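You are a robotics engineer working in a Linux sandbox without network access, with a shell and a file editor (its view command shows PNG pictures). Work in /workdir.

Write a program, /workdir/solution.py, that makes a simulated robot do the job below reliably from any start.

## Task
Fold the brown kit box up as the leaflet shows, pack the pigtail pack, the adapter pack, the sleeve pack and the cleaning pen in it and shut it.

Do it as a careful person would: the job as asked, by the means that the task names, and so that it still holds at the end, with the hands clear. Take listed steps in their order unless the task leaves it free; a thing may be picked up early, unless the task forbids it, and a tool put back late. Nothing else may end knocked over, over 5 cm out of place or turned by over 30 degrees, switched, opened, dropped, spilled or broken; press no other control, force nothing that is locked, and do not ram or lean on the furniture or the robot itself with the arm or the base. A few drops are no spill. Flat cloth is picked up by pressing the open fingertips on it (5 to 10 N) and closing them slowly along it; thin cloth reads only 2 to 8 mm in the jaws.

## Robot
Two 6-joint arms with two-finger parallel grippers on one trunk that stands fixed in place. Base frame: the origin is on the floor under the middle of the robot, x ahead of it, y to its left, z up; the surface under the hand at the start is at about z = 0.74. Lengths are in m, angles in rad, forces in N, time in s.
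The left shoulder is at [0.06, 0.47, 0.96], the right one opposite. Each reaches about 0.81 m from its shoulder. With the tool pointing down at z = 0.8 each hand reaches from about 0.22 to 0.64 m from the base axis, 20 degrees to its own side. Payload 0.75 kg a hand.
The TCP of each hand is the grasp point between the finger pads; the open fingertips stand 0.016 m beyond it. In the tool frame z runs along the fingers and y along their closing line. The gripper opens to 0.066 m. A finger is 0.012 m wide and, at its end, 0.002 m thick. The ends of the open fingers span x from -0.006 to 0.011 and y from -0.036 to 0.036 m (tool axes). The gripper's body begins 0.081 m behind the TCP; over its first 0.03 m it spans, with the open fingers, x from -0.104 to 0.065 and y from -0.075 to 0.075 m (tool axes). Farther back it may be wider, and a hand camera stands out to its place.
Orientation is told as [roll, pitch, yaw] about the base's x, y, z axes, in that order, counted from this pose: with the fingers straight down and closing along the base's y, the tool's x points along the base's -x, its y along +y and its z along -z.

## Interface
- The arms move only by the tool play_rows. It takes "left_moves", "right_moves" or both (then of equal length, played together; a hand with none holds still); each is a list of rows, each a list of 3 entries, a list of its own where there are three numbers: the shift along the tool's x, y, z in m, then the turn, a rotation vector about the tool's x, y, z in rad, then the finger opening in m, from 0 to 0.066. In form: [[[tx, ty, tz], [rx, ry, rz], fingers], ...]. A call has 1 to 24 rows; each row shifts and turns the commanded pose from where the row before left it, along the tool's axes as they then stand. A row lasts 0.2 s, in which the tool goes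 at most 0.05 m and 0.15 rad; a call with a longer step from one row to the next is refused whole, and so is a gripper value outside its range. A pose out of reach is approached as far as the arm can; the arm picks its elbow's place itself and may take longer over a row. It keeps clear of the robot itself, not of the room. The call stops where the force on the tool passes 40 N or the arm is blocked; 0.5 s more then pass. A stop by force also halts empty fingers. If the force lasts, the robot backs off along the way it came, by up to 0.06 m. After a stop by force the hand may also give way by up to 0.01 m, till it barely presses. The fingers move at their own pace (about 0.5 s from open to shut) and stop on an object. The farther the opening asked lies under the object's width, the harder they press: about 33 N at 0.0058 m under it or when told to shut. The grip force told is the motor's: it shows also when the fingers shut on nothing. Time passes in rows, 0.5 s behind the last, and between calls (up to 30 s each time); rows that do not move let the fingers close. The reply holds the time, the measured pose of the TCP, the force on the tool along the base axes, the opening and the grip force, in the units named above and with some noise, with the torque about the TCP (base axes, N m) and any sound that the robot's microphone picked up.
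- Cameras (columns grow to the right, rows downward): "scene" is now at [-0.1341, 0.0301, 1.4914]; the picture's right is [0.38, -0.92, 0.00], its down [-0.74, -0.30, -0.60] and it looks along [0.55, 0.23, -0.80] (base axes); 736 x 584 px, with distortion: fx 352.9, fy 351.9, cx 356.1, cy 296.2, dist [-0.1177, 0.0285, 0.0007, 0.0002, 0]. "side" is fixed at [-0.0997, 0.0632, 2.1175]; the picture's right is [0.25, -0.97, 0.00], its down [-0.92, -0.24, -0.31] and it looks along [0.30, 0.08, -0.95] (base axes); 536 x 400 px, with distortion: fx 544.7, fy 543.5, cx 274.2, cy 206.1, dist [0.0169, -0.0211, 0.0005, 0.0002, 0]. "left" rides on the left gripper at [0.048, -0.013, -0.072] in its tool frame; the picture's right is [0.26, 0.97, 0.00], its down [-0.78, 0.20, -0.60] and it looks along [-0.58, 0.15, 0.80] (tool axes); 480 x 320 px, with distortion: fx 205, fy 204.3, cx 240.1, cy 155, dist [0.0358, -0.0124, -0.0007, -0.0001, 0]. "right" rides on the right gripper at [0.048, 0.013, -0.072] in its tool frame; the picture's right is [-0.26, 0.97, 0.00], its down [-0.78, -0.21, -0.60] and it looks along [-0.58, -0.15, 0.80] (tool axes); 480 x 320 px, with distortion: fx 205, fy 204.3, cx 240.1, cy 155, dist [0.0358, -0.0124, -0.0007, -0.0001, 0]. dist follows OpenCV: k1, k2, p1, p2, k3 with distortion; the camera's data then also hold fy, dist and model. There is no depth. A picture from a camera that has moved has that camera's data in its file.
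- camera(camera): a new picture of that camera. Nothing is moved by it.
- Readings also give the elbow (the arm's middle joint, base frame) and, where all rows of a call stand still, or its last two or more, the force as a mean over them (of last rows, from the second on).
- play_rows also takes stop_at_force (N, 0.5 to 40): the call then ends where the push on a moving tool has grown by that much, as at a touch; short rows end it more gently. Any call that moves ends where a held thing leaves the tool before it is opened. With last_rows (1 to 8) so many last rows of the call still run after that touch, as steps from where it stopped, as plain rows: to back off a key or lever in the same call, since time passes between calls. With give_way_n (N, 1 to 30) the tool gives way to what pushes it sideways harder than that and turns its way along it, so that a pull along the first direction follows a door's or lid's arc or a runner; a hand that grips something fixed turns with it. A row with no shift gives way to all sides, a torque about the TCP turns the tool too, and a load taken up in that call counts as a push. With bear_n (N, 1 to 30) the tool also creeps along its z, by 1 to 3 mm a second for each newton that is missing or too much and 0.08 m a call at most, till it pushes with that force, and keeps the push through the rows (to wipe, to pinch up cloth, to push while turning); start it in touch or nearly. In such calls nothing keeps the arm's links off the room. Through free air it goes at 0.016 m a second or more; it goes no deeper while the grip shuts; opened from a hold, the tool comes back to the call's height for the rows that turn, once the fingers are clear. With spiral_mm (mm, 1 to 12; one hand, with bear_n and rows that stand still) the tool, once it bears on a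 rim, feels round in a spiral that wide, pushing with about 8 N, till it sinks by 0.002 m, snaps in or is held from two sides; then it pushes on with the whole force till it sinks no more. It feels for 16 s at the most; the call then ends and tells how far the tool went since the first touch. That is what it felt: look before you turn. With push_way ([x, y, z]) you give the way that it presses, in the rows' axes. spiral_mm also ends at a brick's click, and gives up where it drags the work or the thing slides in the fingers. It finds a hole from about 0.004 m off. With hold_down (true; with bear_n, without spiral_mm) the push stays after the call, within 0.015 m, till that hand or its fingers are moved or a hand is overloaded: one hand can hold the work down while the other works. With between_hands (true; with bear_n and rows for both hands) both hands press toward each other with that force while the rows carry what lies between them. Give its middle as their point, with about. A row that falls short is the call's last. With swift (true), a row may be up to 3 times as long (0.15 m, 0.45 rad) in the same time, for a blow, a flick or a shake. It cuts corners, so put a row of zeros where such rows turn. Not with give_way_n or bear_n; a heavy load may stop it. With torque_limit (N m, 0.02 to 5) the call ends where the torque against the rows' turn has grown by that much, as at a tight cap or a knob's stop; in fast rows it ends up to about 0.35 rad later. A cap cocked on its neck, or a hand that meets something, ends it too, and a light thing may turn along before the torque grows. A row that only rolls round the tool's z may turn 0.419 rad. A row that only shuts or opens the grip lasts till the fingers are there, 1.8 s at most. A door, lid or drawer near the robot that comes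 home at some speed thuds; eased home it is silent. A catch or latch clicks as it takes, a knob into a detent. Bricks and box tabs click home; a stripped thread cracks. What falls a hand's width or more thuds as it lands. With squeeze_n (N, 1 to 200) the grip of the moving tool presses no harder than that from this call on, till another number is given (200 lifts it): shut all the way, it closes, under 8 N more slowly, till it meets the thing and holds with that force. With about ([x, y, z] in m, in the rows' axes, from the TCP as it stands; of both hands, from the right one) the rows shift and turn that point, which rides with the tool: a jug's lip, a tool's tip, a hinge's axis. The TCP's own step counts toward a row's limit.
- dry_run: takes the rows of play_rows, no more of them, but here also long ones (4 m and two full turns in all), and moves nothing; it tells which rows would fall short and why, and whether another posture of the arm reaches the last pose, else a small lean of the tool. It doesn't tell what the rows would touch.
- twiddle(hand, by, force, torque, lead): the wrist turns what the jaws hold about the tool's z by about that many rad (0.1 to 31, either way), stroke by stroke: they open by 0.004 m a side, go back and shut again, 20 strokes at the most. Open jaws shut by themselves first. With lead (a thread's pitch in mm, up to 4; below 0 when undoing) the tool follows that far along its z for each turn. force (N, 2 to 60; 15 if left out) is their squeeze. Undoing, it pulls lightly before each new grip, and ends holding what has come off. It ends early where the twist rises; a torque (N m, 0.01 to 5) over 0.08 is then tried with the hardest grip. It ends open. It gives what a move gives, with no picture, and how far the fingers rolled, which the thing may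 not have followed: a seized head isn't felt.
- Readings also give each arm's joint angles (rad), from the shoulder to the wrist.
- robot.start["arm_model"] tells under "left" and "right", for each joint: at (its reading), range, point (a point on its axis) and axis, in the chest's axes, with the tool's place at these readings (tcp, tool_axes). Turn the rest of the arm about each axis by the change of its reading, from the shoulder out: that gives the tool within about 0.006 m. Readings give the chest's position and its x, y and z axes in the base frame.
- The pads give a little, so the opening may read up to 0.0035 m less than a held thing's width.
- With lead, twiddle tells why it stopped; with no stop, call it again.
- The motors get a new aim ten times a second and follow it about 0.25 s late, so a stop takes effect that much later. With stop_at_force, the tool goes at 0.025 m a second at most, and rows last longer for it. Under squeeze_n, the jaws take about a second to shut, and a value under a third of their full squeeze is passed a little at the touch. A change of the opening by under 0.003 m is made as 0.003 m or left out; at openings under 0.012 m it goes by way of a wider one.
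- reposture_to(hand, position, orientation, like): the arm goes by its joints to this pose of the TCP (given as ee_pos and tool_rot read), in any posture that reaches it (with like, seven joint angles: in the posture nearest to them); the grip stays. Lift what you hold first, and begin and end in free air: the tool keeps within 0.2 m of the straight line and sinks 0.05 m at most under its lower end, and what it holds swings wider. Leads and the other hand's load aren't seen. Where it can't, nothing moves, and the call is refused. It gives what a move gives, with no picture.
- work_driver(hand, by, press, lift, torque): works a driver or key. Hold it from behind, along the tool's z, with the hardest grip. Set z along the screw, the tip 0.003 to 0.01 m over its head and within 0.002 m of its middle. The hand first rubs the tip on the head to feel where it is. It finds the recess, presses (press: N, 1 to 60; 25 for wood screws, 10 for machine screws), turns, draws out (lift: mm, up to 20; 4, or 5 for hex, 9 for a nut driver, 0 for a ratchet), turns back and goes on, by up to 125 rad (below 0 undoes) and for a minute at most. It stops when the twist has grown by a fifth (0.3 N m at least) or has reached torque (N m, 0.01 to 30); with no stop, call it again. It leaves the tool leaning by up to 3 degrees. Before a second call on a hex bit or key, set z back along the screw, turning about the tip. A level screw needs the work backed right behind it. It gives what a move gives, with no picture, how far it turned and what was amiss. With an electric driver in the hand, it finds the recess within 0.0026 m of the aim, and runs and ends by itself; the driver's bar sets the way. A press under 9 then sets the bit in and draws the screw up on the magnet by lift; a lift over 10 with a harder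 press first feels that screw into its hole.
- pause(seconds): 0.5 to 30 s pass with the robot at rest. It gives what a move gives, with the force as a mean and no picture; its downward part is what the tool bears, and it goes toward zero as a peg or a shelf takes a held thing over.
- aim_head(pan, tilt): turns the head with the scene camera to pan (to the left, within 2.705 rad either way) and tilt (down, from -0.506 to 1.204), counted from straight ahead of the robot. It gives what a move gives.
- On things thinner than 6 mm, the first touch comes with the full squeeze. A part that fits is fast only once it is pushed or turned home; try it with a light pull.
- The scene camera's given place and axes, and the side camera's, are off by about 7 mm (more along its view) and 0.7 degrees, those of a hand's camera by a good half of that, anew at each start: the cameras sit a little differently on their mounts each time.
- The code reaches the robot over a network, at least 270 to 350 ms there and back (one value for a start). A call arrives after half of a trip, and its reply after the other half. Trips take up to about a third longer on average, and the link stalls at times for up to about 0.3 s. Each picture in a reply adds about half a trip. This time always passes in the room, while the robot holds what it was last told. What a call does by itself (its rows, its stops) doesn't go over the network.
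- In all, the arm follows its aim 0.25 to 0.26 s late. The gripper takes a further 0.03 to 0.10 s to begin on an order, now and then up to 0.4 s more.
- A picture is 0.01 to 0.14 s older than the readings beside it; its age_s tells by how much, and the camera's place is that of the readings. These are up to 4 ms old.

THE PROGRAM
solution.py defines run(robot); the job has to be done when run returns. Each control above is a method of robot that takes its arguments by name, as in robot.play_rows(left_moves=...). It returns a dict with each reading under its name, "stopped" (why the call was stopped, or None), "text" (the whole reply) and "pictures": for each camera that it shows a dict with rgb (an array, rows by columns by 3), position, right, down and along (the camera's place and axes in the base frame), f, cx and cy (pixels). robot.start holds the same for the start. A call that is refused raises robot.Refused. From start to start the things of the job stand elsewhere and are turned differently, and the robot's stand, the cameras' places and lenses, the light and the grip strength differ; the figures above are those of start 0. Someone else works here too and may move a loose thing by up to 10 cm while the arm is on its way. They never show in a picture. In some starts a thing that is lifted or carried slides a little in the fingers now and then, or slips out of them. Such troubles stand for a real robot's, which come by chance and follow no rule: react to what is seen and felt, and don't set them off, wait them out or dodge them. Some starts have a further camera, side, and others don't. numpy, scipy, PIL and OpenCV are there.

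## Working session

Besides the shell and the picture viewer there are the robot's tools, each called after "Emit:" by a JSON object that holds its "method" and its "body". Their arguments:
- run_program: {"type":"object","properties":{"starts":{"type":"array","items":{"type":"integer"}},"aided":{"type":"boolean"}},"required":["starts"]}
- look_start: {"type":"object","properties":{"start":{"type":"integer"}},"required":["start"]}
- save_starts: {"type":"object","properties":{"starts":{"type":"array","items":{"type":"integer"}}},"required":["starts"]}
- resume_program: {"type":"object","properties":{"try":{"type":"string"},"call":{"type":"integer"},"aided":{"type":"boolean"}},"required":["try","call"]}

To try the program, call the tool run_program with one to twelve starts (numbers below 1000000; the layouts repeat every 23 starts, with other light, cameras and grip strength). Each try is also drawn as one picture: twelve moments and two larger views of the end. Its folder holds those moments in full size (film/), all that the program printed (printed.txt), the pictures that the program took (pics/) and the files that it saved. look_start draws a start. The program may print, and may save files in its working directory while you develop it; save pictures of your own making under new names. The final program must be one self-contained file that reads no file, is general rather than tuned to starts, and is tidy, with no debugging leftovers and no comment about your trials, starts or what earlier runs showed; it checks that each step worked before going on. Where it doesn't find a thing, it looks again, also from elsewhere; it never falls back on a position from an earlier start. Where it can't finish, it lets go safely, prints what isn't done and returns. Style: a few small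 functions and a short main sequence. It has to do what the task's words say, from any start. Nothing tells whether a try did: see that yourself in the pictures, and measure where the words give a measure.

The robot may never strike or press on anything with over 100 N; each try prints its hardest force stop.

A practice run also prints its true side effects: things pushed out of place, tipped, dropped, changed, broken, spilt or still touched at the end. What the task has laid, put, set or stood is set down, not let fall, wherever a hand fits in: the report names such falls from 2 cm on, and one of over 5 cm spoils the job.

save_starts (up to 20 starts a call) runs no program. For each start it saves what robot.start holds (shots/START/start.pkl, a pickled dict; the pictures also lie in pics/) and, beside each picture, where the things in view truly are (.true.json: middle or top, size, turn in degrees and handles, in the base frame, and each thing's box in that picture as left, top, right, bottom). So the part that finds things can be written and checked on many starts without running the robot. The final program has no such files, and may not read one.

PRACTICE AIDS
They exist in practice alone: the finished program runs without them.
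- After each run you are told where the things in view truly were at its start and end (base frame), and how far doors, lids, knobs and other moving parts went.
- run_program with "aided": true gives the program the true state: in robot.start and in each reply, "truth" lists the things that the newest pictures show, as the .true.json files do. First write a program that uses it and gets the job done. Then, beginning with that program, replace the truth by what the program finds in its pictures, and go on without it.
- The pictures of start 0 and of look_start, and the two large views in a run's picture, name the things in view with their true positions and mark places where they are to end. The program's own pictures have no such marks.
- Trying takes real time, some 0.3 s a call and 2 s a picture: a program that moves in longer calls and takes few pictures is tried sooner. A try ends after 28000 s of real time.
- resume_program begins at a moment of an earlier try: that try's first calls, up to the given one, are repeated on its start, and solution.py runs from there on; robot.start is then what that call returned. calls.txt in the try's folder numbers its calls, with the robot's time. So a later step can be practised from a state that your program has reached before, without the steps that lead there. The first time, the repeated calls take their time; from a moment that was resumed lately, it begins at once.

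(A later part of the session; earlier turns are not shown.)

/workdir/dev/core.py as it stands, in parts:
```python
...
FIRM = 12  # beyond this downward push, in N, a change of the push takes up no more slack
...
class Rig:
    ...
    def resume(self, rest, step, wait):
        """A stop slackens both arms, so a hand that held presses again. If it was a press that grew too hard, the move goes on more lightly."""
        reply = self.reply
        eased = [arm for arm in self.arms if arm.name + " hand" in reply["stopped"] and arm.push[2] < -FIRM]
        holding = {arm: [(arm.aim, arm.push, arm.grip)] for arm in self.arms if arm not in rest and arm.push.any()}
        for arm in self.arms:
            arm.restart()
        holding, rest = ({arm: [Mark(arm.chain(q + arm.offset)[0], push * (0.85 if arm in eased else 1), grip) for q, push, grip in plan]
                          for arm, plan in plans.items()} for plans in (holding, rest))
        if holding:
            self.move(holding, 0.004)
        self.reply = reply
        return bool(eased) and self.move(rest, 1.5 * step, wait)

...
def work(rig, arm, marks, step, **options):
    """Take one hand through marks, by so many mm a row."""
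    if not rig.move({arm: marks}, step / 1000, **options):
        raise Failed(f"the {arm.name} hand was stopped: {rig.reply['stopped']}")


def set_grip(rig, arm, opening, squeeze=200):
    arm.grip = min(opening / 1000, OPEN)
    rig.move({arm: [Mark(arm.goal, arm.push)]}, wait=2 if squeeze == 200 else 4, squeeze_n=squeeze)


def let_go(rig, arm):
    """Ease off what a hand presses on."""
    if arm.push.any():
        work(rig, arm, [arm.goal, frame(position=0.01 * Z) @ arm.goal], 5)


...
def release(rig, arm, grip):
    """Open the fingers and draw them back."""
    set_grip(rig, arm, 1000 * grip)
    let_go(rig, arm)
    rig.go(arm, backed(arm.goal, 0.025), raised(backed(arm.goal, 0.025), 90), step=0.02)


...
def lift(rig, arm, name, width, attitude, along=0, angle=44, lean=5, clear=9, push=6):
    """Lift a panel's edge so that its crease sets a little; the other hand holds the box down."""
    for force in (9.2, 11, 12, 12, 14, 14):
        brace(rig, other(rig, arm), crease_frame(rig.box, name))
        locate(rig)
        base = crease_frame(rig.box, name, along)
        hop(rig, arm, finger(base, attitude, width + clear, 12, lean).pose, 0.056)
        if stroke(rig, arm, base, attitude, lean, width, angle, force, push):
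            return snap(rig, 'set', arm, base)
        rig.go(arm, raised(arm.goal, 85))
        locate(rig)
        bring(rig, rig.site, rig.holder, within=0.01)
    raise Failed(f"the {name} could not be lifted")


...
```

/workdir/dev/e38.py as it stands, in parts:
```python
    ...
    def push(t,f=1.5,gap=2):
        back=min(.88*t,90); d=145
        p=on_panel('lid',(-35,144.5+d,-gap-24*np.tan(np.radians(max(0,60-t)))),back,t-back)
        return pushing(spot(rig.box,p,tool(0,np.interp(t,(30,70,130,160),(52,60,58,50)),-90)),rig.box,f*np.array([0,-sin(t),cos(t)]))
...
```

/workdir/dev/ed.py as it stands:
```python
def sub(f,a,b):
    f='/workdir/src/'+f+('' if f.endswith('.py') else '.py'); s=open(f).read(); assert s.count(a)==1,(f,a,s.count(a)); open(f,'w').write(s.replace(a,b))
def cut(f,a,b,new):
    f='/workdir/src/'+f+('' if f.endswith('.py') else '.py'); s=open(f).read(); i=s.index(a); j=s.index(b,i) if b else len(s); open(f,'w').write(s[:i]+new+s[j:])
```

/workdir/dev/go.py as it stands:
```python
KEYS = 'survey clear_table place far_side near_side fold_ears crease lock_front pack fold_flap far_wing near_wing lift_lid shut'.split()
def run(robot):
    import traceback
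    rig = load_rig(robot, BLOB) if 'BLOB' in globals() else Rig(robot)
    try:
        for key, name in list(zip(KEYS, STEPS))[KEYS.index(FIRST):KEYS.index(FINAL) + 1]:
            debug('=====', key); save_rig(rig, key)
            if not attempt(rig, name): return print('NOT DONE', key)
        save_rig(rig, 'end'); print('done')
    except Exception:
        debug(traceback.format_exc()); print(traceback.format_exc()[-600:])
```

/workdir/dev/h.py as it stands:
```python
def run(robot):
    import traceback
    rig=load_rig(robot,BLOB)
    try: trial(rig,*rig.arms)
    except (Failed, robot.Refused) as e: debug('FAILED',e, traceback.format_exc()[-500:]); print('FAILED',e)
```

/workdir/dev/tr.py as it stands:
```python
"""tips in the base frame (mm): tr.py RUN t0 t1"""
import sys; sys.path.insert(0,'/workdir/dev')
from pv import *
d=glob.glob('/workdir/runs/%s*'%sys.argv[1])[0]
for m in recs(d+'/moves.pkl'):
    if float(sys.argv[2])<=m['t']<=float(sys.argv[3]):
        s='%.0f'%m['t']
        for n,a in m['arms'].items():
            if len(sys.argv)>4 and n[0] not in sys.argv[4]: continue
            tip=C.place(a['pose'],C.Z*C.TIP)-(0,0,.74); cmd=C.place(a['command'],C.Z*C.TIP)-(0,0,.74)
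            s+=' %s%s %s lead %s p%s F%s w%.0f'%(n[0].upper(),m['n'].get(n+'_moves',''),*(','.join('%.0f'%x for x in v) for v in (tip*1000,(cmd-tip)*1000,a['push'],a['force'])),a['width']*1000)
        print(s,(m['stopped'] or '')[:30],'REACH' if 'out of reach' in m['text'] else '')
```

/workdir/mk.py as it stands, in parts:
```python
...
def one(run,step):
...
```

```bash
cd /workdir; for f in runs/11[34]_*/log.txt; do echo -n "$(basename $(dirname $f)) "; awk '/=====/{printf " %s:", substr($2,1,6)} /lifted gf/{printf "%s", ($4>0.6?"+":"-")} /FAILED/{printf "F"} /STOP/{printf "S"}' $f; echo; done
```

```text
113_start107  survey: clear_: place: far_si:-+ near_s:-+ fold_e: crease:S+ lock_f:+ pack: fold_f:+ far_wi:+ near_w:--+ lift_l: shut:
113_start111  survey: clear_: place: far_si:-+ near_s:-+ fold_e: crease:S-+ lock_f:+ pack: fold_f:-+ far_wi:-+ near_w:-+ lift_l: shut:
113_start112  survey: clear_: place: far_si:-+ near_s:------F-SF------F------F
113_start93  survey: clear_: place: far_si:-+ near_s:-+ fold_e: crease:S+ lock_f:+ pack: fold_f:+ far_wi:-+ near_w:-+SFSF lift_l: shut:
113_start97  survey: clear_: place: far_si:-+ near_s:+ fold_e: crease:S+ lock_f:+ pack: fold_f:-+ far_wi:-+ near_w:-+ lift_l: shut:
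113_start99  survey: clear_: place: far_si:-+ near_s:-+ fold_e: crease:--+ lock_f:+S pack: fold_f:+ far_wi:-+ near_w:-+ lift_l: shut:
114_start115  survey: clear_: place: far_si:-+ near_s:+ fold_e: crease:+ lock_f:+FSFSFF
114_start121  survey: clear_: place: far_si:-+ near_s:--+ fold_e: crease:S+ lock_f:+ pack: fold_f:-+ far_wi:-+ near_w:-+ lift_l: shut:
114_start131  survey: clear_: place: far_si:-+ near_s:-+ fold_e: crease:-+ lock_f:+ pack:S fold_f:+ far_wi:-+ near_w:-+ lift_l: shut:
114_start133  survey: clear_: place: far_si:-+ near_s:+ fold_e: crease:S+ lock_f:+FSF pack: fold_f:+ far_wi:-+ near_w:-+ lift_l: shut:
114_start135  survey: clear_: place: far_si:-+ near_s:+ fold_e: crease:S+ lock_f:+ pack: fold_f:-+ far_wi:-+ near_w:+ lift_l: shut:
114_start136  survey: clear_: place: far_si:-+ near_s:+ fold_e: crease:S-+ lock_f:+ pack:S fold_f:+ far_wi:-+ near_w:+ lift_l: shut:
```

```bash
cd /workdir; for r in 114_start135 114_start136 114_start133; do awk '/===== *crease/{f=1} /===== *lock/{f=0} f' runs/$r/log.txt | grep -v "^station\|^located"| cut -c1-150; done; python3 dev/tr.py 114_start135 428 452 l
```

```text
===== crease
saved crease at time 416.8
   pressed left 20 12.0 [ 1.4 -2.6 21.8]
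   STOP 445.7 stopped in row 11 (left hand): the force on the tool passed its limit at 40 N (the readings are from after the stop); the commanded pose
 450 seated gf 7.1 shift -4.2 [0.362 0.189 -3] [52  0  0] [-5  0  6] F [13  1  1] w57.9 
 453 lifted gf 2.0 [0.362 0.190 -3] IW=44 WT=18 [24  0 48] [-32  -1  55] F [19 -4  4] w56.5 
 457 set [0.362 0.190 -3] IW=18 WT=4 [67 -1 13] [11 -1 18] F [-3  1  2] w55.8 
   pressed left 20 5.3 [-2.6  2.1 26.5]
 472 under gf 1.0 [0.363 0.189 -3] IW=21 WT=6 [26  1  6] [-9  2 50] F [ 7 -3  4] w55.8 
 476 root gf 0.8 [0.363 0.189 -3] IW=39 WT=86 LFe=67 RFe=67 [-10 -16  26] [-45 -17  70] F [11 -4  7] w56.0 
 484 creased [0.363 0.189 -3] WT=45 IW=20 RFe=63 LFe=60 [  16 -125    3] F [-2  3 26] w0.0 
===== crease
saved crease at time 381.7
   pressed left 20 12.0 [-1.1  1.1 26.7]
   STOP 408.4 stopped in row 11 (left hand): the force on the tool passed its limit at 40 N (the readings are from after the stop); the commanded pose
 412 seated gf 6.3 shift -4.2 [0.362 0.197 -3] [52 -1  0] [-5 -2  6] F [-1  9 -4] w57.8 
 416 lifted gf 0.0 [0.362 0.197 -3] WT=3 IW=11 [ 11 -23  49] [-44 -25  56] F [15 -7  1] w55.9 
 434 seated gf 10.3 shift -5.8 [0.362 0.197 -3] [51 -6  1] [-8 -6  7] F [17 -1  1] w59.1 
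 437 lifted gf 1.3 [0.362 0.199 -2] IW=27 WT=15 FW=23 [ 13 -19  46] [-43 -21  53] F [12 -5  2] w56.2 
 441 set [0.362 0.199 -2] IW=13 WT=5 FW=8 [66 -3 13] [11 -3 18] F [-2  0  2] w55.6 
   pressed left 20 5.0 [-3.1  3.1 25.8]
 457 under gf 1.0 [0.362 0.199 -2] FW=0 IW=18 WT=9 [27  1  8] [-8  2 51] F [ 8 -4  2] w55.9 
 461 root gf 0.5 [0.362 0.199 -2] IW=28 WT=94 RFe=66 [-15 -21  29] [-49 -23  73] F [13 -4  5] w55.9 
 470 creased [0.362 0.198 -2] WT=49 IW=14 RFe=60 [  19 -127    3] F [-4  3 25] w0.0 
===== crease
saved crease at time 404.7
   pressed left 20 12.0 [ 1.1  0.  25.3]
 431 seated gf 9.2 shift -2.6 [0.361 0.201 -3] [55 -1  0] [-5 -1  6] F [21 -4  0] w60.4 
   STOP 433.0 stopped in row 3 (left hand): the force on the tool passed its limit at 40 N (the readings are from after the stop); the commanded pose 
 438 lifted gf 2.8 [0.362 0.204 -2] IW=17 WT=40 [27  1 49] [-30   0  56] F [18 -5  4] w57.5 
 442 set [0.362 0.203 -2] IW=3 WT=17 [67 -2 13] [11 -2 18] F [-1  1  3] w56.4 
   pressed left 20 1.5 [-2.2  1.6 23.5]
 458 under gf 0.5 [0.363 0.201 -2] WT=20 [27 -2  7] [-8 -1 51] F [ 7 -4  4] w56.6 
 462 root gf 0.1 [0.363 0.201 -2] IW=12 WT=110 LFe=68 RFe=68 [-15 -25  28] [-49 -26  73] F [10 -3  6] w56.3 
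 470 creased [0.363 0.201 -2] WT=59 IW=4 RFe=61 LFe=63 [  21 -126    3] F [-1  3 23] w0.0 
428 L9 352,214,3 lead -7,8,-15 p0,0,-10 F1,-2,10 w0  
430 L4 352,214,3 lead -12,14,-24 p0,0,-22 F1,-3,22 w0  
432 L6 357,202,3 lead -9,6,-22 p0,0,-22 F-9,8,29 w0  
434 L4 356,198,3 lead -21,-7,-19 p-0,-7,-22 F-2,10,21 w0  
435 L1 356,197,3 lead -22,-5,-20 p-0,-7,-24 F0,9,24 w0  
437 L 356,196,3 lead -22,-5,-20 p-0,-7,-24 F-0,10,23 w0  
441 L 356,196,3 lead -22,-4,-20 p-0,-7,-24 F0,9,23 w0  
442 L 356,196,3 lead -22,-4,-20 p-0,-7,-24 F1,10,24 w0  
446 L 357,194,6 lead -22,-2,-23 p-0,-7,-24 F-0,-0,2 w0 stopped in row 11 (left hand): 
448 L7 355,196,3 lead -22,1,-20 p-0,-6,-20 F4,1,20 w0  
450 L 355,196,3 lead -22,1,-20 p-0,-6,-20 F4,3,24 w0  
```

```bash
cd /workdir/dev; python3 - <<'E'
from ed import *
sub('59_moves','''    """Open the fingers and draw them back."""
    set_grip(rig, arm, 1000 * grip)
    let_go(rig, arm)
''','''    """Stop pushing, open the fingers and draw them back."""
    if arm.push.any():
        work(rig, arm, [arm.goal], 5)
    set_grip(rig, arm, 1000 * grip)
''')
sub('20_arm','''If it was a press that grew too hard, the move goes on more lightly."""''','''If the stop came from a press, the move goes on with a lighter one."""''')
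sub('20_arm','''and arm.push[2] < -FIRM]''','''and arm.push[2] < (-FIRM if arm in rest else 0)]''')
sub('60_fold',"for force in (9.2, 11, 12, 12, 14, 14):","for force in (10.7, 11, 12, 12, 14, 14):")
E
cd ..; grep -n "release(\|withdraw(" src/*.py; ./mk.py
```

```text
src/59_moves.py:49:def release(rig, arm, grip):
src/59_moves.py:64:def withdraw(rig):
src/59_moves.py:69:                release(rig, arm, arm.width + 0.02 * (arm.width > 0.001))
src/60_fold.py:152:    withdraw(rig)
src/65_front.py:146:    withdraw(rig)
src/70_pack.py:77:            return release(rig, arm, grip)
src/70_pack.py:92:    release(rig, arm, ITEMS[name][1] / 1000 + 0.008)
src/80_main.py:31:            withdraw(rig)
```

Emit:
{"method": "run_program", "body": {"starts": [118,117,123,124,125,128], "aided": true}}

```text
start 118: the program ran to its end; ended at 1278 s after 721 calls; force stops 0; side effects: none; picture: runs/115_start118/film.png
truly, at the start (base frame, m): brown kit box middle [0.367, 0.067, 0.741], turned 31.0 degrees; pigtail pack middle [0.535, -0.273, 0.75], turned 49.0 degrees; brown kit box inside top [0.366, 0.069, 0.743], turned 31.0 degrees; adapter pack middle [0.379, -0.199, 0.751], turned 112.0 degrees; sleeve pack middle [0.635, -0.193, 0.749], turned -166.0 degrees; cleaning pen middle [0.477, -0.171, 0.749], turned -129.0 degrees; brown kit box back wall middle [0.307, 0.169, 0.741], turned to -0.0 degrees (shut 90.0, open 0.0); brown kit box left side middle [0.266, 0.007, 0.741], turned to 0.0 degrees (shut 90.0, open 0.0); brown kit box left back ear middle [0.206, 0.108, 0.741], turned to 0.0 degrees (shut 90.0, open 0.0); brown kit box right side middle [0.469, 0.128, 0.741], turned to -0.0 degrees (shut 90.0, open 0.0); brown kit box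 right back ear middle [0.408, 0.229, 0.741], turned to 0.0 degrees (shut 90.0, open 0.0); brown kit box front wall middle [0.428, -0.034, 0.741], turned to -0.0 degrees (shut 90.0, open 0.0); brown kit box lid middle [0.249, 0.266, 0.741], turned to -0.0 degrees (shut 90.0, open 0.0); brown kit box left front ear middle [0.326, -0.094, 0.741], turned to -0.0 degrees (shut 90.0, open 0.0); brown kit box wall top middle [0.443, -0.06, 0.741], turned to -0.0 degrees (shut 90.0, open 0.0); brown kit box right front ear middle [0.529, 0.027, 0.741], turned to -0.0 degrees (shut 90.0, open 0.0)
truly, at the end (base frame, m): brown kit box middle [0.371, -0.106, 0.741], turned 1.0 degrees; pigtail pack middle [0.333, -0.132, 0.753], turned 91.0 degrees; brown kit box inside top [0.371, -0.105, 0.743], turned 1.0 degrees; adapter pack middle [0.335, -0.056, 0.754], turned 92.0 degrees; sleeve pack middle [0.41, -0.135, 0.752], turned -91.0 degrees; cleaning pen middle [0.38, -0.086, 0.752], turned -90.0 degrees; brown kit box wall top middle [0.372, -0.195, 0.795], turned to 82.6 degrees (shut 90.0, open 0.0); brown kit box left front ear middle [0.31, -0.195, 0.768], turned to 89.6 degrees (shut 90.0, open 0.0); brown kit box front wall middle [0.372, -0.198, 0.768], turned to 89.5 degrees (shut 90.0, open 0.0); brown kit box lid flap middle [0.372, -0.186, 0.773], turned to 87.6 degrees (shut 90.0, open 0.0); brown kit box inner wall middle [0.372, -0.191, 0.769], turned to 96.5 degrees (shut 90.0, open 0.0); brown kit box right front ear middle [0.435, -0.194, 0.768], turned to 89.6 degrees (shut 90.0, open 0.0); brown kit box left lid wing middle [0.286, -0.104, 0.774], turned to 96.2 degrees (shut 90.0, open 0.0); brown kit box left side middle [0.279, -0.107, 0.768],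 turned to 89.3 degrees (shut 90.0, open 0.0); brown kit box lid middle [0.371, -0.099, 0.795], turned to 92.1 degrees (shut 90.0, open 0.0); brown kit box right lid wing middle [0.456, -0.102, 0.774], turned to 95.9 degrees (shut 90.0, open 0.0)
truly, parts that move: brown kit box back wall turns from 90 (shut) to 0 (open) degrees: -0 at the start, -1.9 to 90.5 on the way, 87.7 at the end; brown kit box left side turns from 90 (shut) to 0 (open) degrees: 0 at the start, 0 to 123.2 on the way, 89.3 at the end; brown kit box left back ear turns from 90 (shut) to 0 (open) degrees: 0 at the start, 0 to 169.1 on the way, 89.7 at the end; brown kit box right side turns from 90 (shut) to 0 (open) degrees: -0 at the start, -0 to 125.2 on the way, 89.3 at the end; brown kit box right back ear turns from 90 (shut) to 0 (open) degrees: 0 at the start, 0 to 171.2 on the way, 89.7 at the end; brown kit box front wall turns from 90 (shut) to 0 (open) degrees: -0 at the start, -0.3 to 90.5 on the way, 89.5 at the end; brown kit box lid turns from 90 (shut) to 0 (open) degrees: -0 at the start, -1.1 to 92.1 on the way, 92.1 at the end; brown kit box left front ear turns from 90 (shut) to 0 (open) degrees: -0 at the start, -0 to 112.1 on the way, 89.6 at the end
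done

start 117: the program ran to its end; ended at 1126 s after 656 calls; force stops 2, the hardest at 40 N; side effects: none; picture: runs/115_start117/film.png
truly, at the start (base frame, m): brown kit box middle [0.36, 0.152, 0.741], turned 7.0 degrees; pigtail pack middle [0.523, -0.175, 0.75], turned -86.0 degrees; brown kit box inside top [0.36, 0.154, 0.743], turned 7.0 degrees; adapter pack middle [0.446, -0.165, 0.751], turned 168.0 degrees; sleeve pack middle [0.365, -0.141, 0.749], turned -91.0 degrees; cleaning pen middle [0.285, -0.123, 0.749], turned 79.0 degrees; brown kit box left side middle [0.243, 0.137, 0.741], turned to 0.0 degrees (shut 90.0, open 0.0); brown kit box front wall middle [0.375, 0.035, 0.741], turned to -0.0 degrees (shut 90.0, open 0.0); brown kit box left front ear middle [0.258, 0.02, 0.741], turned to -0.0 degrees (shut 90.0, open 0.0); brown kit box wall top middle [0.379, 0.005, 0.741], turned to -0.0 degrees (shut 90.0, open 0.0); brown kit box back wall middle [0.345, 0.269, 0.741], turned to -0.0 degrees (shut 90.0, open 0.0); brown kit box right side middle [0.477, 0.167, 0.741], turned to 0.0 degrees (shut 90.0, open 0.0); brown kit box inner wall middle [0.383, -0.024, 0.741], turned to -0.0 degrees (shut 90.0, open 0.0); brown kit box left back ear middle [0.228, 0.253, 0.741], turned to 0.0 degrees (shut 90.0, open 0.0); brown kit box right front ear middle [0.492, 0.051, 0.741], turned to -0.0 degrees (shut 90.0, open 0.0); brown kit box right back ear middle [0.462, 0.284, 0.741], turned to 0.0 degrees (shut 90.0, open 0.0)
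truly, at the end (base frame, m): brown kit box middle [0.382, -0.102, 0.741], turned -1.0 degrees; pigtail pack middle [0.345, -0.125, 0.753], turned -91.0 degrees; brown kit box inside top [0.382, -0.1, 0.743], turned -1.0 degrees; adapter pack middle [0.346, -0.055, 0.754], turned 90.0 degrees; sleeve pack middle [0.419, -0.135, 0.752], turned -92.0 degrees; cleaning pen middle [0.392, -0.08, 0.752], turned -89.0 degrees; brown kit box wall top middle [0.381, -0.19, 0.795], turned to 90.2 degrees (shut 90.0, open 0.0); brown kit box left front ear middle [0.319, -0.19, 0.768], turned to 89.6 degrees (shut 90.0, open 0.0); brown kit box front wall middle [0.381, -0.194, 0.768], turned to 89.5 degrees (shut 90.0, open 0.0); brown kit box inner wall middle [0.381, -0.186, 0.768], turned to 89.1 degrees (shut 90.0, open 0.0); brown kit box lid flap middle [0.381, -0.182, 0.771], turned to 86.8 degrees (shut 90.0, open 0.0); brown kit box right front ear middle [0.444, -0.191, 0.768], turned to 89.6 degrees (shut 90.0, open 0.0); brown kit box left lid wing middle [0.297, -0.097, 0.773], turned to 96.3 degrees (shut 90.0, open 0.0); brown kit box left side middle [0.29, -0.101, 0.768], turned to 89.4 degrees (shut 90.0, open 0.0); brown kit box lid middle [0.382, -0.095, 0.794], turned to 92.9 degrees (shut 90.0, open 0.0)
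truly, parts that move: brown kit box left side turns from 90 (shut) to 0 (open) degrees: 0 at the start, 0 to 132.7 on the way, 89.4 at the end; brown kit box front wall turns from 90 (shut) to 0 (open) degrees: -0 at the start, -0.1 to 95.3 on the way, 89.5 at the end; brown kit box left front ear turns from 90 (shut) to 0 (open) degrees: -0 at the start, -0 to 120.3 on the way, 89.6 at the end; brown kit box wall top turns from 90 (shut) to 0 (open) degrees: -0 at the start, -0.1 to 92.1 on the way, 90.2 at the end; brown kit box back wall turns from 90 (shut) to 0 (open) degrees: -0 at the start, -1.3 to 90.5 on the way, 87.7 at the end; brown kit box right side turns from 90 (shut) to 0 (open) degrees: 0 at the start, 0 to 127.2 on the way, 89.4 at the end; brown kit box inner wall turns from 90 (shut) to 0 (open) degrees: -0 at the start, -0.1 to 110.6 on the way, 89.1 at the end; brown kit box left back ear turns from 90 (shut) to 0 (open) degrees: 0 at the start, 0 to 169.4 on the way, 89.5 at the end
done

start 123: the program ran to its end; ended at 1121 s after 624 calls; force stops 2, the hardest at 40 N; side effects: none; picture: runs/115_start123/film.png
truly, at the start (base frame, m): brown kit box middle [0.283, 0.143, 0.741], turned 4.0 degrees; pigtail pack middle [0.247, -0.232, 0.75], turned 170.0 degrees; brown kit box inside top [0.283, 0.144, 0.743], turned 4.0 degrees; adapter pack middle [0.311, -0.126, 0.751], turned -109.0 degrees; sleeve pack middle [0.509, -0.272, 0.749], turned -128.0 degrees; cleaning pen middle [0.441, -0.178, 0.749], turned -49.0 degrees; brown kit box right front ear middle [0.409, 0.033, 0.741], turned to -0.0 degrees (shut 90.0, open 0.0); brown kit box front wall middle [0.291, 0.025, 0.741], turned to -0.0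 degrees (shut 90.0, open 0.0); brown kit box wall top middle [0.293, -0.005, 0.741], turned to -0.0 degrees (shut 90.0, open 0.0); brown kit box inner wall middle [0.295, -0.035, 0.741], turned to -0.0 degrees (shut 90.0, open 0.0); brown kit box right side middle [0.401, 0.151, 0.741], turned to 0.0 degrees (shut 90.0, open 0.0); brown kit box left side middle [0.165, 0.135, 0.741], turned to -0.0 degrees (shut 90.0, open 0.0); brown kit box right back ear middle [0.393, 0.268, 0.741], turned to 0.0 degrees (shut 90.0, open 0.0); brown kit box back wall middle [0.275, 0.261, 0.741], turned to -0.0 degrees (shut 90.0, open 0.0); leaflet middle [0.682, 0.064, 0.873], turned -108.0 degrees; brown kit box left back ear middle [0.157, 0.252, 0.741], turned to 0.0 degrees (shut 90.0, open 0.0)
truly, at the end (base frame, m): brown kit box middle [0.331, 0.009, 0.741], turned 18.0 degrees; pigtail pack middle [0.309, -0.045, 0.753], turned 108.0 degrees; brown kit box inside top [0.33, 0.011, 0.743], turned 18.0 degrees; adapter pack middle [0.284, 0.018, 0.754], turned -72.0 degrees; sleeve pack middle [0.373, -0.007, 0.752], turned -75.0 degrees; cleaning pen middle [0.331, 0.042, 0.752], turned -72.0 degrees; brown kit box lid flap middle [0.274, 0.183, 0.921], turned to 72.5 degrees (shut 90.0, open 0.0); brown kit box lid middle [0.278, 0.174, 0.826], turned to 68.0 degrees (shut 90.0, open 0.0); brown kit box right lid wing middle [0.364, 0.182, 0.836], turned to 96.3 degrees (shut 90.0, open 0.0); brown kit box left lid wing middle [0.203, 0.13, 0.836], turned to 96.9 degrees (shut 90.0, open 0.0); brown kit box right back ear middle [0.364, 0.11, 0.769], turned to 95.3 degrees (shut 90.0, open 0.0); brown kit box back wall middle [0.294, 0.122, 0.743], turned to 3.0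 degrees (shut 90.0, open 0.0); brown kit box left front ear middle [0.298, -0.094, 0.769], turned to 89.6 degrees (shut 90.0, open 0.0); brown kit box wall top middle [0.358, -0.075, 0.795], turned to 85.4 degrees (shut 90.0, open 0.0); brown kit box left back ear middle [0.244, 0.072, 0.769], turned to 92.6 degrees (shut 90.0, open 0.0); brown kit box front wall middle [0.359, -0.078, 0.768], turned to 89.5 degrees (shut 90.0, open 0.0)
truly, parts that move: brown kit box right front ear turns from 90 (shut) to 0 (open) degrees: -0 at the start, -0 to 116.1 on the way, 89.6 at the end; brown kit box front wall turns from 90 (shut) to 0 (open) degrees: -0 at the start, -0.3 to 92.2 on the way, 89.5 at the end; brown kit box wall top turns from 90 (shut) to 0 (open) degrees: -0 at the start, -1.5 to 92.2 on the way, 85.4 at the end; brown kit box inner wall turns from 90 (shut) to 0 (open) degrees: -0 at the start, -0.3 to 110.1 on the way, 93.8 at the end; brown kit box right side turns from 90 (shut) to 0 (open) degrees: 0 at the start, 0 to 123.9 on the way, 89 at the end; brown kit box left side turns from 90 (shut) to 0 (open) degrees: -0 at the start, -0 to 133.4 on the way, 88.9 at the end; brown kit box right back ear turns from 90 (shut) to 0 (open) degrees: 0 at the start, 0 to 172 on the way, 95.3 at the end; brown kit box back wall turns from 90 (shut) to 0 (open) degrees: -0 at the start, -1.1 to 3 on the way, 3 at the end
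Could not shut the box: the left hand was stopped on its way: stopped in row 18 (left hand): the force on the tool passed its limit at 40 N (the readings are from after the stop); the commanded pose is now the measured one.
Could not shut the box: the left hand was stopped on its way: None.
Could not shut the box: the left hand was stopped on its way: None.
Could not shut the box: the left hand was stopped on its way: None.
NOT DONE shut

start 124: the program ran to its end; ended at 1182 s after 673 calls; force stops 0; side effects: none; picture: runs/115_start124/film.png
truly, at the start (base frame, m): brown kit box middle [0.345, 0.05, 0.741], turned 16.0 degrees; pigtail pack middle [0.477, -0.225, 0.75], turned -162.0 degrees; brown kit box inside top [0.345, 0.052, 0.743], turned 16.0 degrees; adapter pack middle [0.618, -0.141, 0.751], turned 86.0 degrees; sleeve pack middle [0.362, -0.258, 0.749], turned -140.0 degrees; cleaning pen middle [0.206, -0.188, 0.749], turned -113.0 degrees; brown kit box back wall middle [0.313, 0.164, 0.741], turned to -0.0 degrees (shut 90.0, open 0.0); brown kit box right side middle [0.459, 0.082, 0.741], turned to 0.0 degrees (shut 90.0, open 0.0); brown kit box left side middle [0.231, 0.018, 0.741], turned to 0.0 degrees (shut 90.0, open 0.0); brown kit box front wall middle [0.377, -0.064, 0.741], turned to -0.0 degrees (shut 90.0, open 0.0); brown kit box wall top middle [0.385, -0.092, 0.741], turned to -0.0 degrees (shut 90.0, open 0.0); brown kit box right back ear middle [0.427, 0.195, 0.741], turned to 0.0 degrees (shut 90.0, open 0.0); brown kit box left back ear middle [0.2, 0.132, 0.741], turned to 0.0 degrees (shut 90.0, open 0.0); brown kit box right front ear middle [0.49, -0.031, 0.741], turned to -0.0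 degrees (shut 90.0, open 0.0); brown kit box left front ear middle [0.263, -0.095, 0.741], turned to -0.0 degrees (shut 90.0, open 0.0); brown kit box inner wall middle [0.393, -0.121, 0.741], turned to -0.0 degrees (shut 90.0, open 0.0)
truly, at the end (base frame, m): brown kit box middle [0.378, -0.102, 0.741], turned 4.0 degrees; pigtail pack middle [0.343, -0.134, 0.753], turned -87.0 degrees; brown kit box inside top [0.378, -0.1, 0.743], turned 4.0 degrees; adapter pack middle [0.336, -0.056, 0.754], turned 92.0 degrees; sleeve pack middle [0.419, -0.128, 0.752], turned 91.0 degrees; cleaning pen middle [0.383, -0.063, 0.752], turned 92.0 degrees; brown kit box wall top middle [0.384, -0.19, 0.795], turned to 88.8 degrees (shut 90.0, open 0.0); brown kit box left front ear middle [0.321, -0.194, 0.768], turned to 89.6 degrees (shut 90.0, open 0.0); brown kit box front wall middle [0.384, -0.194, 0.768], turned to 89.5 degrees (shut 90.0, open 0.0); brown kit box lid flap middle [0.383, -0.182, 0.773], turned to 87.5 degrees (shut 90.0, open 0.0); brown kit box inner wall middle [0.383, -0.187, 0.769], turned to 90.4 degrees (shut 90.0, open 0.0); brown kit box left lid wing middle [0.293, -0.104, 0.774], turned to 96.4 degrees (shut 90.0, open 0.0); brown kit box left side middle [0.286, -0.108, 0.768], turned to 89.3 degrees (shut 90.0, open 0.0); brown kit box right front ear middle [0.446, -0.186, 0.768], turned to 89.6 degrees (shut 90.0, open 0.0); brown kit box lid middle [0.378, -0.095, 0.795], turned to 92.2 degrees (shut 90.0, open 0.0)
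truly, parts that move: brown kit box back wall turns from 90 (shut) to 0 (open) degrees: -0 at the start, -1.7 to 90.6 on the way, 87.7 at the end; brown kit box right side turns from 90 (shut) to 0 (open) degrees: 0 at the start, 0 to 125.9 on the way, 89.3 at the end; brown kit box left side turns from 90 (shut) to 0 (open) degrees: 0 at the start, 0 to 132.4 on the way, 89.3 at the end; brown kit box front wall turns from 90 (shut) to 0 (open) degrees: -0 at the start, -0.1 to 95.6 on the way, 89.5 at the end; brown kit box wall top turns from 90 (shut) to 0 (open) degrees: -0 at the start, -0.1 to 92.5 on the way, 88.8 at the end; brown kit box right back ear turns from 90 (shut) to 0 (open) degrees: 0 at the start, 0 to 172 on the way, 90.1 at the end; brown kit box left back ear turns from 90 (shut) to 0 (open) degrees: 0 at the start, 0 to 170.5 on the way, 90.1 at the end; brown kit box right front ear turns from 90 (shut) to 0 (open) degrees: -0 at the start, -0 to 118.2 on the way, 89.6 at the end
done

start 125: the program ran to its end; ended at 1293 s after 725 calls; force stops 1, the hardest at 40 N; side effects: none; picture: runs/115_start125/film.png
truly, at the start (base frame, m): brown kit box middle [0.396, 0.222, 0.741], turned 4.0 degrees; pigtail pack middle [0.546, -0.124, 0.75], turned -32.0 degrees; brown kit box inside top [0.395, 0.224, 0.743], turned 4.0 degrees; adapter pack middle [0.57, -0.025, 0.751], turned -37.0 degrees; sleeve pack middle [0.349, -0.163, 0.749], turned -117.0 degrees; cleaning pen middle [0.34, -0.056, 0.749], turned -97.0 degrees; brown kit box back wall middle [0.387, 0.34, 0.741], turned to -0.0 degrees (shut 90.0, open 0.0); brown kit box inner wall middle [0.408, 0.045, 0.741], turned to -0.0 degrees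 (shut 90.0, open 0.0); brown kit box left side middle [0.278, 0.213, 0.741], turned to 0.0 degrees (shut 90.0, open 0.0); brown kit box right side middle [0.513, 0.23, 0.741], turned to 0.0 degrees (shut 90.0, open 0.0); brown kit box left back ear middle [0.269, 0.33, 0.741], turned to 0.0 degrees (shut 90.0, open 0.0); brown kit box wall top middle [0.406, 0.074, 0.741], turned to -0.0 degrees (shut 90.0, open 0.0); brown kit box right back ear middle [0.505, 0.348, 0.741], turned to 0.0 degrees (shut 90.0, open 0.0); brown kit box front wall middle [0.404, 0.104, 0.741], turned to -0.0 degrees (shut 90.0, open 0.0); brown kit box left front ear middle [0.286, 0.096, 0.741], turned to -0.0 degrees (shut 90.0, open 0.0); brown kit box lid middle [0.379, 0.452, 0.741], turned to 0.0 degrees (shut 90.0, open 0.0)
truly, at the end (base frame, m): brown kit box middle [0.374, -0.104, 0.741], turned 0.0 degrees; pigtail pack middle [0.335, -0.122, 0.753], turned 91.0 degrees; brown kit box inside top [0.374, -0.103, 0.743], turned 0.0 degrees; adapter pack middle [0.342, -0.045, 0.754], turned -90.0 degrees; sleeve pack middle [0.412, -0.136, 0.752], turned -91.0 degrees; cleaning pen middle [0.384, -0.087, 0.752], turned -91.0 degrees; brown kit box lid flap middle [0.375, 0.178, 0.863], turned to 63.6 degrees (shut 90.0, open 0.0); brown kit box wall top middle [0.373, -0.193, 0.795], turned to 83.1 degrees (shut 90.0, open 0.0); brown kit box left front ear middle [0.311, -0.192, 0.769], turned to 89.6 degrees (shut 90.0, open 0.0); brown kit box front wall middle [0.373, -0.196, 0.768], turned to 89.5 degrees (shut 90.0, open 0.0); brown kit box inner wall middle [0.373, -0.189, 0.769], turned to 96.0 degrees (shut 90.0, open 0.0); brown kit box left lid wing middle [0.289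, 0.102, 0.81], turned to 93.8 degrees (shut 90.0, open 0.0); brown kit box right front ear middle [0.436, -0.193, 0.769], turned to 89.6 degrees (shut 90.0, open 0.0); brown kit box left side middle [0.282, -0.104, 0.768], turned to 88.9 degrees (shut 90.0, open 0.0); brown kit box lid middle [0.374, 0.111, 0.791], turned to 35.2 degrees (shut 90.0, open 0.0); brown kit box right lid wing middle [0.459, 0.102, 0.81], turned to 96.3 degrees (shut 90.0, open 0.0)
truly, parts that move: brown kit box back wall turns from 90 (shut) to 0 (open) degrees: -0 at the start, -0.4 to 1.4 on the way, -0 at the end; brown kit box inner wall turns from 90 (shut) to 0 (open) degrees: -0 at the start, -0.3 to 112.5 on the way, 96 at the end; brown kit box left side turns from 90 (shut) to 0 (open) degrees: 0 at the start, 0 to 131.4 on the way, 88.9 at the end; brown kit box right side turns from 90 (shut) to 0 (open) degrees: 0 at the start, 0 to 123.4 on the way, 88.9 at the end; brown kit box left back ear turns from 90 (shut) to 0 (open) degrees: 0 at the start, 0 to 170 on the way, 41.3 at the end; brown kit box wall top turns from 90 (shut) to 0 (open) degrees: -0 at the start, -0.2 to 83.2 on the way, 83.1 at the end; brown kit box right back ear turns from 90 (shut) to 0 (open) degrees: 0 at the start, 0 to 172 on the way, 92.9 at the end; brown kit box front wall turns from 90 (shut) to 0 (open) degrees: -0 at the start, -0.5 to 90.5 on the way, 89.5 at the end
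Could not shut the box: the right hand was stopped on its way: None.
Could not shut the box: the right hand was stopped on its way: None.
Could not shut the box: the right hand was stopped on its way: None.
Could not shut the box: the right hand was stopped on its way: None.
NOT DONE shut

start 128: the program ran to its end; ended at 1022 s after 607 calls; force stops 1, the hardest at 40 N; side effects: none; picture: runs/115_start128/film.png
truly, at the start (base frame, m): brown kit box middle [0.249, 0.192, 0.741], turned -2.0 degrees; pigtail pack middle [0.479, 0.066, 0.75], turned 141.0 degrees; brown kit box inside top [0.249, 0.194, 0.743], turned -2.0 degrees; adapter pack middle [0.409, -0.168, 0.751], turned 13.0 degrees; sleeve pack middle [0.269, -0.157, 0.749], turned -69.0 degrees; cleaning pen middle [0.368, -0.037, 0.749], turned -175.0 degrees; brown kit box right side middle [0.367, 0.187, 0.741], turned to 0.0 degrees (shut 90.0, open 0.0); brown kit box right front ear middle [0.362, 0.07, 0.741], turned to -0.0 degrees (shut 90.0, open 0.0); brown kit box front wall middle [0.244, 0.074, 0.741], turned to -0.0 degrees (shut 90.0, open 0.0); brown kit box wall top middle [0.243, 0.044, 0.741], turned to -0.0 degrees (shut 90.0, open 0.0); brown kit box inner wall middle [0.242, 0.015, 0.741], turned to -0.0 degrees (shut 90.0, open 0.0); brown kit box right back ear middle [0.372, 0.305, 0.741], turned to 0.0 degrees (shut 90.0, open 0.0); brown kit box back wall middle [0.254, 0.31, 0.741], turned to -0.0 degrees (shut 90.0, open 0.0); brown kit box left side middle [0.131, 0.197, 0.741], turned to 0.0 degrees (shut 90.0, open 0.0); brown kit box left back ear middle [0.136, 0.315, 0.741], turned to 0.0 degrees (shut 90.0, open 0.0); leaflet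 middle [0.667, 0.137, 0.873], turned -91.0 degrees
truly, at the end (base frame, m): brown kit box middle [0.358, 0.19, 0.742], turned -5.0 degrees; pigtail pack middle [0.515, -0.136, 0.75], turned 135.0 degrees; brown kit box inside top [0.358, 0.192, 0.743], turned -5.0 degrees; adapter pack middle [0.409, -0.168, 0.751], turned 13.0 degrees; sleeve pack middle [0.269, -0.157, 0.749], turned -69.0 degrees; cleaning pen middle [0.374, -0.084, 0.749], turned 140.0 degrees; brown kit box left back ear middle [0.305, 0.284, 0.768], turned to 89.5 degrees (shut 90.0, open 0.0); brown kit box left lid wing middle [0.273, 0.434, 0.742], turned to 0.1 degrees (shut 90.0, open 0.0); brown kit box left side middle [0.267, 0.199, 0.768], turned to 90.2 degrees (shut 90.0, open 0.0); brown kit box back wall middle [0.369, 0.308, 0.742], turned to -0.1 degrees (shut 90.0, open 0.0); brown kit box lid middle [0.38, 0.42, 0.741], turned to 0.1 degrees (shut 90.0, open 0.0); brown kit box right back ear middle [0.429, 0.272, 0.768], turned to 90.8 degrees (shut 90.0, open 0.0); brown kit box wall top middle [0.35, 0.102, 0.795], turned to 86.6 degrees (shut 90.0, open 0.0); brown kit box lid flap middle [0.39, 0.528, 0.742], turned to 0.2 degrees (shut 90.0, open 0.0); brown kit box right side middle [0.45, 0.182, 0.768], turned to 89.3 degrees (shut 90.0, open 0.0); brown kit box inner wall middle [0.35, 0.106, 0.769], turned to 92.6 degrees (shut 90.0, open 0.0)
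truly, parts that move: brown kit box right side turns from 90 (shut) to 0 (open) degrees: 0 at the start, 0 to 124.7 on the way, 89.3 at the end; brown kit box right front ear turns from 90 (shut) to 0 (open) degrees: -0 at the start, -0 to 120.5 on the way, 89.6 at the end; brown kit box front wall turns from 90 (shut) to 0 (open) degrees: -0 at the start, -0.5 to 93 on the way, 89.5 at the end; brown kit box wall top turns from 90 (shut) to 0 (open) degrees: -0 at the start, -0.5 to 91.1 on the way, 86.6 at the end; brown kit box inner wall turns from 90 (shut) to 0 (open) degrees: -0 at the start, -0.4 to 109.7 on the way, 92.6 at the end; brown kit box right back ear turns from 90 (shut) to 0 (open) degrees: 0 at the start, 0 to 169.5 on the way, 90.8 at the end; brown kit box back wall turns from 90 (shut) to 0 (open) degrees: -0 at the start, -0.9 to 0.2 on the way, -0.1 at the end; brown kit box left side turns from 90 (shut) to 0 (open) degrees: 0 at the start, 0 to 132.4 on the way, 90.2 at the end
Could not lock the front wall: the tabs did not click into the floor.
Could not lock the front wall: the tabs did not click into the floor.
Could not lock the front wall: the tabs did not click into the floor.
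Could not lock the front wall: the tabs did not click into the floor.
NOT DONE lock_front
```

```bash
cd /workdir; F='^station\|^ *File\|^ *raise\|^$\|run_path\|~~'; for r in 123 125; do echo "--- $r"; awk '/===== *lift_l/{f=1} f' runs/115_start$r/log.txt | grep -v "$F"| cut -c1-210 | head -24; done; echo --- 128;  awk '/===== *lock_f/{f=1} f' runs/115_start128/log.txt | grep -v "$F\|^located"| cut -c1-170 | head -42
```

```text
--- 123
===== lift_lid
saved lift_lid at time 969.3
located [ 0.382 -0.106] -4.5 {} [(303, 2103)] [0.376 -0.113 -4]
   pressed right 15 5.9 [ 1.3  0.2 22.2]
located [ 0.384 -0.107] -4.2 {} [(249, 1866)] [0.376 -0.113 -4]
   pressed left 14 9.0 [ 3.6 -1.8 19.5]
located [ 0.374 -0.11 ] -0.8 {} [(295, 2169)] [0.369 -0.116 0]
1012 pinched [0.369 -0.116 0] Lw=103 [-93 246  22] [-75 246  19] F [ 3 -1  2] w18.7 
located [ 0.38  -0.103] 4.0 {'back wall': 23} [(190, 2078)] [0.372 -0.115 -1] Lid=16 Lw=97
1032 behind [0.372 -0.115 -1] [ -2 379  16] F [-3  1  4] w0.0 
===== shut
saved shut at time 1031.5
   pressed right 9 6.5 [ 1.3  1.3 14.5]
1054 147 [0.372 -0.115 -1] Fl=83 Lw=117 Lid=111 LBe=123 LFe=90 [-37 -29 136] F [-4  8  4] w0.0 
located [ 0.382 -0.081] 20.5 {'lid': 67, 'flap': 76} [(43, 475)] [0.372 -0.116 -1] Fl=88 Lw=131 Lid=121
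1062 158 [0.372 -0.116 -1] [-60 -51 113] F [-2  8  5] w0.0 
1068 on flap [0.372 -0.116 -1] Rw=104 [ 25 -96 102] [ 25 -45 109] F [1 0 3] w51.9 
   STOP 1076.3 stopped in row 18 (left hand): the force on the tool passed its limit at 40 N (the readings are from after the stop); the commanded pose is now the measured one
FAILED shut the box the left hand was stopped on its way: stopped in row 18 (left hand): the force on the tool passed its limit at 40 N (the readings are from after the stop); the commanded pose is now the meas
located [0.307 0.091] 18.5 {'back wall': 46, 'lid': 48, 'flap': 59} [(53, -417), (57, -559), (52, -779), (53, -596), (42, -542), (77, 281)] [0.331 0.009 18] Fl=72 Lid=68 Rw=96 Lw=97 BW=3 LBe=93
   STOP 1096.7 None left hand out of reach, approached as far as the arm can: row 10 (row 10: the arm would meet the robot's body; short by 0.024 m and 0.105 rad)
FAILED shut the box the left hand was stopped on its way: None , rig.box @ BEHIND, 0, 140)
    rig.go(arm, raised(pose, height), grip=grip)
located [0.285 0.088] 33.9 {'back wall': 67, 'lid': 29, 'flap': 56} [(138, 678), (67, 713), (32, 513), (94, 696), (23, 103), (27, -183)] [0.331 0.009 18]
--- 125
===== lift_lid
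saved lift_lid at time 1029.6
located [ 0.386 -0.105] 1.0 {} [(242, 3500)] [0.385 -0.105 1]
   pressed right 15 9.5 [-1.2 -0.4 24.6]
located [ 0.375 -0.11 ] 0.1 {} [(229, 3529)] [0.374 -0.111 0]
1055 pinched [0.374 -0.111 0] [-89 244  22] [-79 244  20] F [0 0 2] w10.1 
located [ 0.373 -0.103] 1.7 {'back wall': 21} [(174, 3422)] [0.374 -0.103 0] Lid=20
1075 behind [0.374 -0.103 0] [-12 380  16] F [-3  1  3] w0.0 
===== shut
saved shut at time 1075.3
   pressed right 9 6.5 [-0.3 -1.4 13.4]
1098 147 [0.374 -0.103 0] [-42 -27 133] F [-4  7  3] w0.0 
located [0.369 0.111] 5.4 {'lid': 75, 'flap': 44} [(31, 313)] [0.374 -0.103 0]
1106 158 [0.374 -0.103 0] [ -60 -252  107] F [-5  8  2] w0.0 
   STOP 1110.3 None right hand out of reach, approached as far as the arm can: row 8 (row 8: the arm would meet the other arm; short by 0.008 m and 0.017 rad)
FAILED shut the box the right hand was stopped on its way: None 68, 55).pose, grip=straddle(rig, 68, 55).grip)
located [ 0.374 -0.102] 0.1 {'back wall': 15, 'lid': 14, 'flap': 76} [(53, 1477), (82, 1577), (74, 1316), (183, 1510), (36, -523), (33, -1433)] [0.374 -0.103 0] Lid=33
   pressed right 9 6.5 [2.  0.  1.8]
1154 147 [0.374 -0.104 0] [-41 -27 133] F [-4  7  3] w0.0 
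located [0.372 0.106] 3.2 {'lid': 70, 'flap': 44} [(37, 267)] [0.374 -0.104 0]
1162 158 [0.374 -0.104 0] [ -53 -246  109] F [-5  8  2] w0.0 
   STOP 1165.8 stopped in row 7 (left hand): the arm was blocked (hand on the other arm); the commanded pose is now the measured one right hand out of reach, approached as far as the arm can: row 7 (row 7: the 
   STOP 1169.3 None right hand out of reach, approached as far as the arm can: row 3 (row 3: the arm would meet the other arm; short by 0.006 m and 0.017 rad)
FAILED shut the box the right hand was stopped on its way: None 68, 55).pose, grip=straddle(rig, 68, 55).grip)
--- 128
===== lock_front
saved lock_front at time 524.6
   pressed left 20 -0.7 [-6.8  5.  21.2]
 554 seated gf 5.2 shift -4.1 [0.353 0.171 -3] WT=53 FW=7 [51 -3  2] [ 1 -3 32] F [16 -3 -1] w58.6 
 558 lifted gf 1.6 [0.354 0.172 -3] WT=43 FW=54 LFe=71 Ls=65 RFe=69 Rs=62 [30 -6 40] [-19  -7  69] F [ 8 -3 -3] w56.8 
 561 set [0.354 0.172 -3] WT=38 FW=18 LFe=64 RFe=64 [95  0 10] [46  0 38] F [ 2 -1  4] w56.2 
 574 raised [0.354 0.172 -3] WT=32 IW=21 FW=91 LFe=106 RFe=107 [-22 -92  42] [-22 -74  72] F [ -4 -13   3] w34.6 
 578 pinned gf 6.5 [0.354 0.172 -3] WT=38 LFe=112 RFe=113 [-21 -91  45] [-21 -82  59] F [ 0  0 13] w16.3 
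 590 side [0.355 0.173 -3] WT=46 Ls=87 [-20 -92  44] [-20 -83  58] F [-1  0 14] w16.2 
 599 side [0.355 0.173 -3] WT=66 Rs=87 FW=88 IW=24 RFe=91 [-20 -93  42] [-20 -85  55] F [ 1  1 12] w15.4 
 610 64 [0.357 0.171 -4] WT=91 IW=66 [19 -3 31] [-23  -2  14] F [-7 -5  4] w44.5 
   squeezed -2 0.0176 18.3
 618 eased gf 6.2 [0.357 0.174 -5] WT=71 IW=109 [  43 -100   21] [ 43 -81  14] F [-5  4  3] w19.4 
 622 pressed [0.357 0.174 -5] WT=80 IW=101 [-26 -92  38] [-26 -83  53] F [ 0  2 22] w17.3 
   squeezed -2 0.0186 20.7
 631 eased gf 3.9 [0.357 0.175 -5] [  42 -100   16] [ 43 -81   9] F [-6  4  4] w20.3 
 636 pressed [0.357 0.175 -5] [-25 -93  37] [-25 -83  52] F [-3 -5 30] w17.9 
   squeezed -2 0.0194 20.4
 644 eased gf 3.0 [0.357 0.177 -5] [  42 -100   11] [ 43 -81   4] F [-4  4  4] w20.3 
 648 pressed [0.358 0.177 -5] [-26 -93  37] [-26 -83  52] F [-3 -7 30] w18.6 
FAILED lock the front wall the tabs did not click into the floor 
   pressed left 20 9.9 [-0.2  0.6 28. ]
 692 raised [0.358 0.177 -5] [-23 -93  40] [-23 -74  70] F [ -6 -17   5] w35.0 
 695 pinned gf 3.9 [0.358 0.179 -5] [-17 -93  40] [-17 -85  53] F [2 5 9] w15.0 
 709 side [0.360 0.177 -6] [-17 -94  40] [-17 -86  53] F [ 1  1 10] w15.2 
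 718 side [0.360 0.177 -6] [-17 -95  40] [-17 -87  53] F [ 0  0 11] w15.2 
 728 64 [0.360 0.177 -6] [22 -7 30] [-19  -6  14] F [-5 -6  2] w44.3 
   squeezed -2 0.0178 18.2
 736 eased gf 3.7 [0.360 0.179 -5] [  38 -100   21] [ 39 -81  14] F [-6  4  3] w19.4 
 740 pressed [0.360 0.179 -5] [-25 -92  38] [-25 -83  53] F [ 2  7 20] w17.3 
   squeezed -2 0.0182 20.8
 748 eased gf 3.4 [0.360 0.180 -5] [  38 -100   17] [ 38 -81  10] F [-3  2  4] w19.7 
 752 pressed [0.360 0.180 -5] WT=88 IW=93 [-25 -92  37] [-25 -82  52] F [ 1  4 26] w18.2 
   squeezed -2 0.0182 19.8
 761 eased gf 2.7 [0.361 0.182 -5] [  37 -100   12] [ 38 -81   6] F [-7  6  3] w19.5 
 765 pressed [0.361 0.182 -5] [-25 -94  37] [-25 -84  52] F [-2 -1 26] w18.2 
FAILED lock the front wall the tabs did not click into the floor 
   pressed left 20 12.0 [-1.8 -1.6 26.6]
 810 raised [0.362 0.182 -5] [-25 -93  41] [-25 -74  70] F [ -5 -17   4] w35.0 
 813 pinned gf 4.3 [0.363 0.184 -5] [-19 -93  40] [-19 -85  52] F [2 4 9] w14.7 
 826 side [0.365 0.182 -6] [-19 -94  40] [-19 -86  52] F [ 0  1 11] w15.0 
 835 side [0.363 0.182 -5] [-19 -94  40] [-19 -86  52] F [ 0  0 11] w15.0 
```

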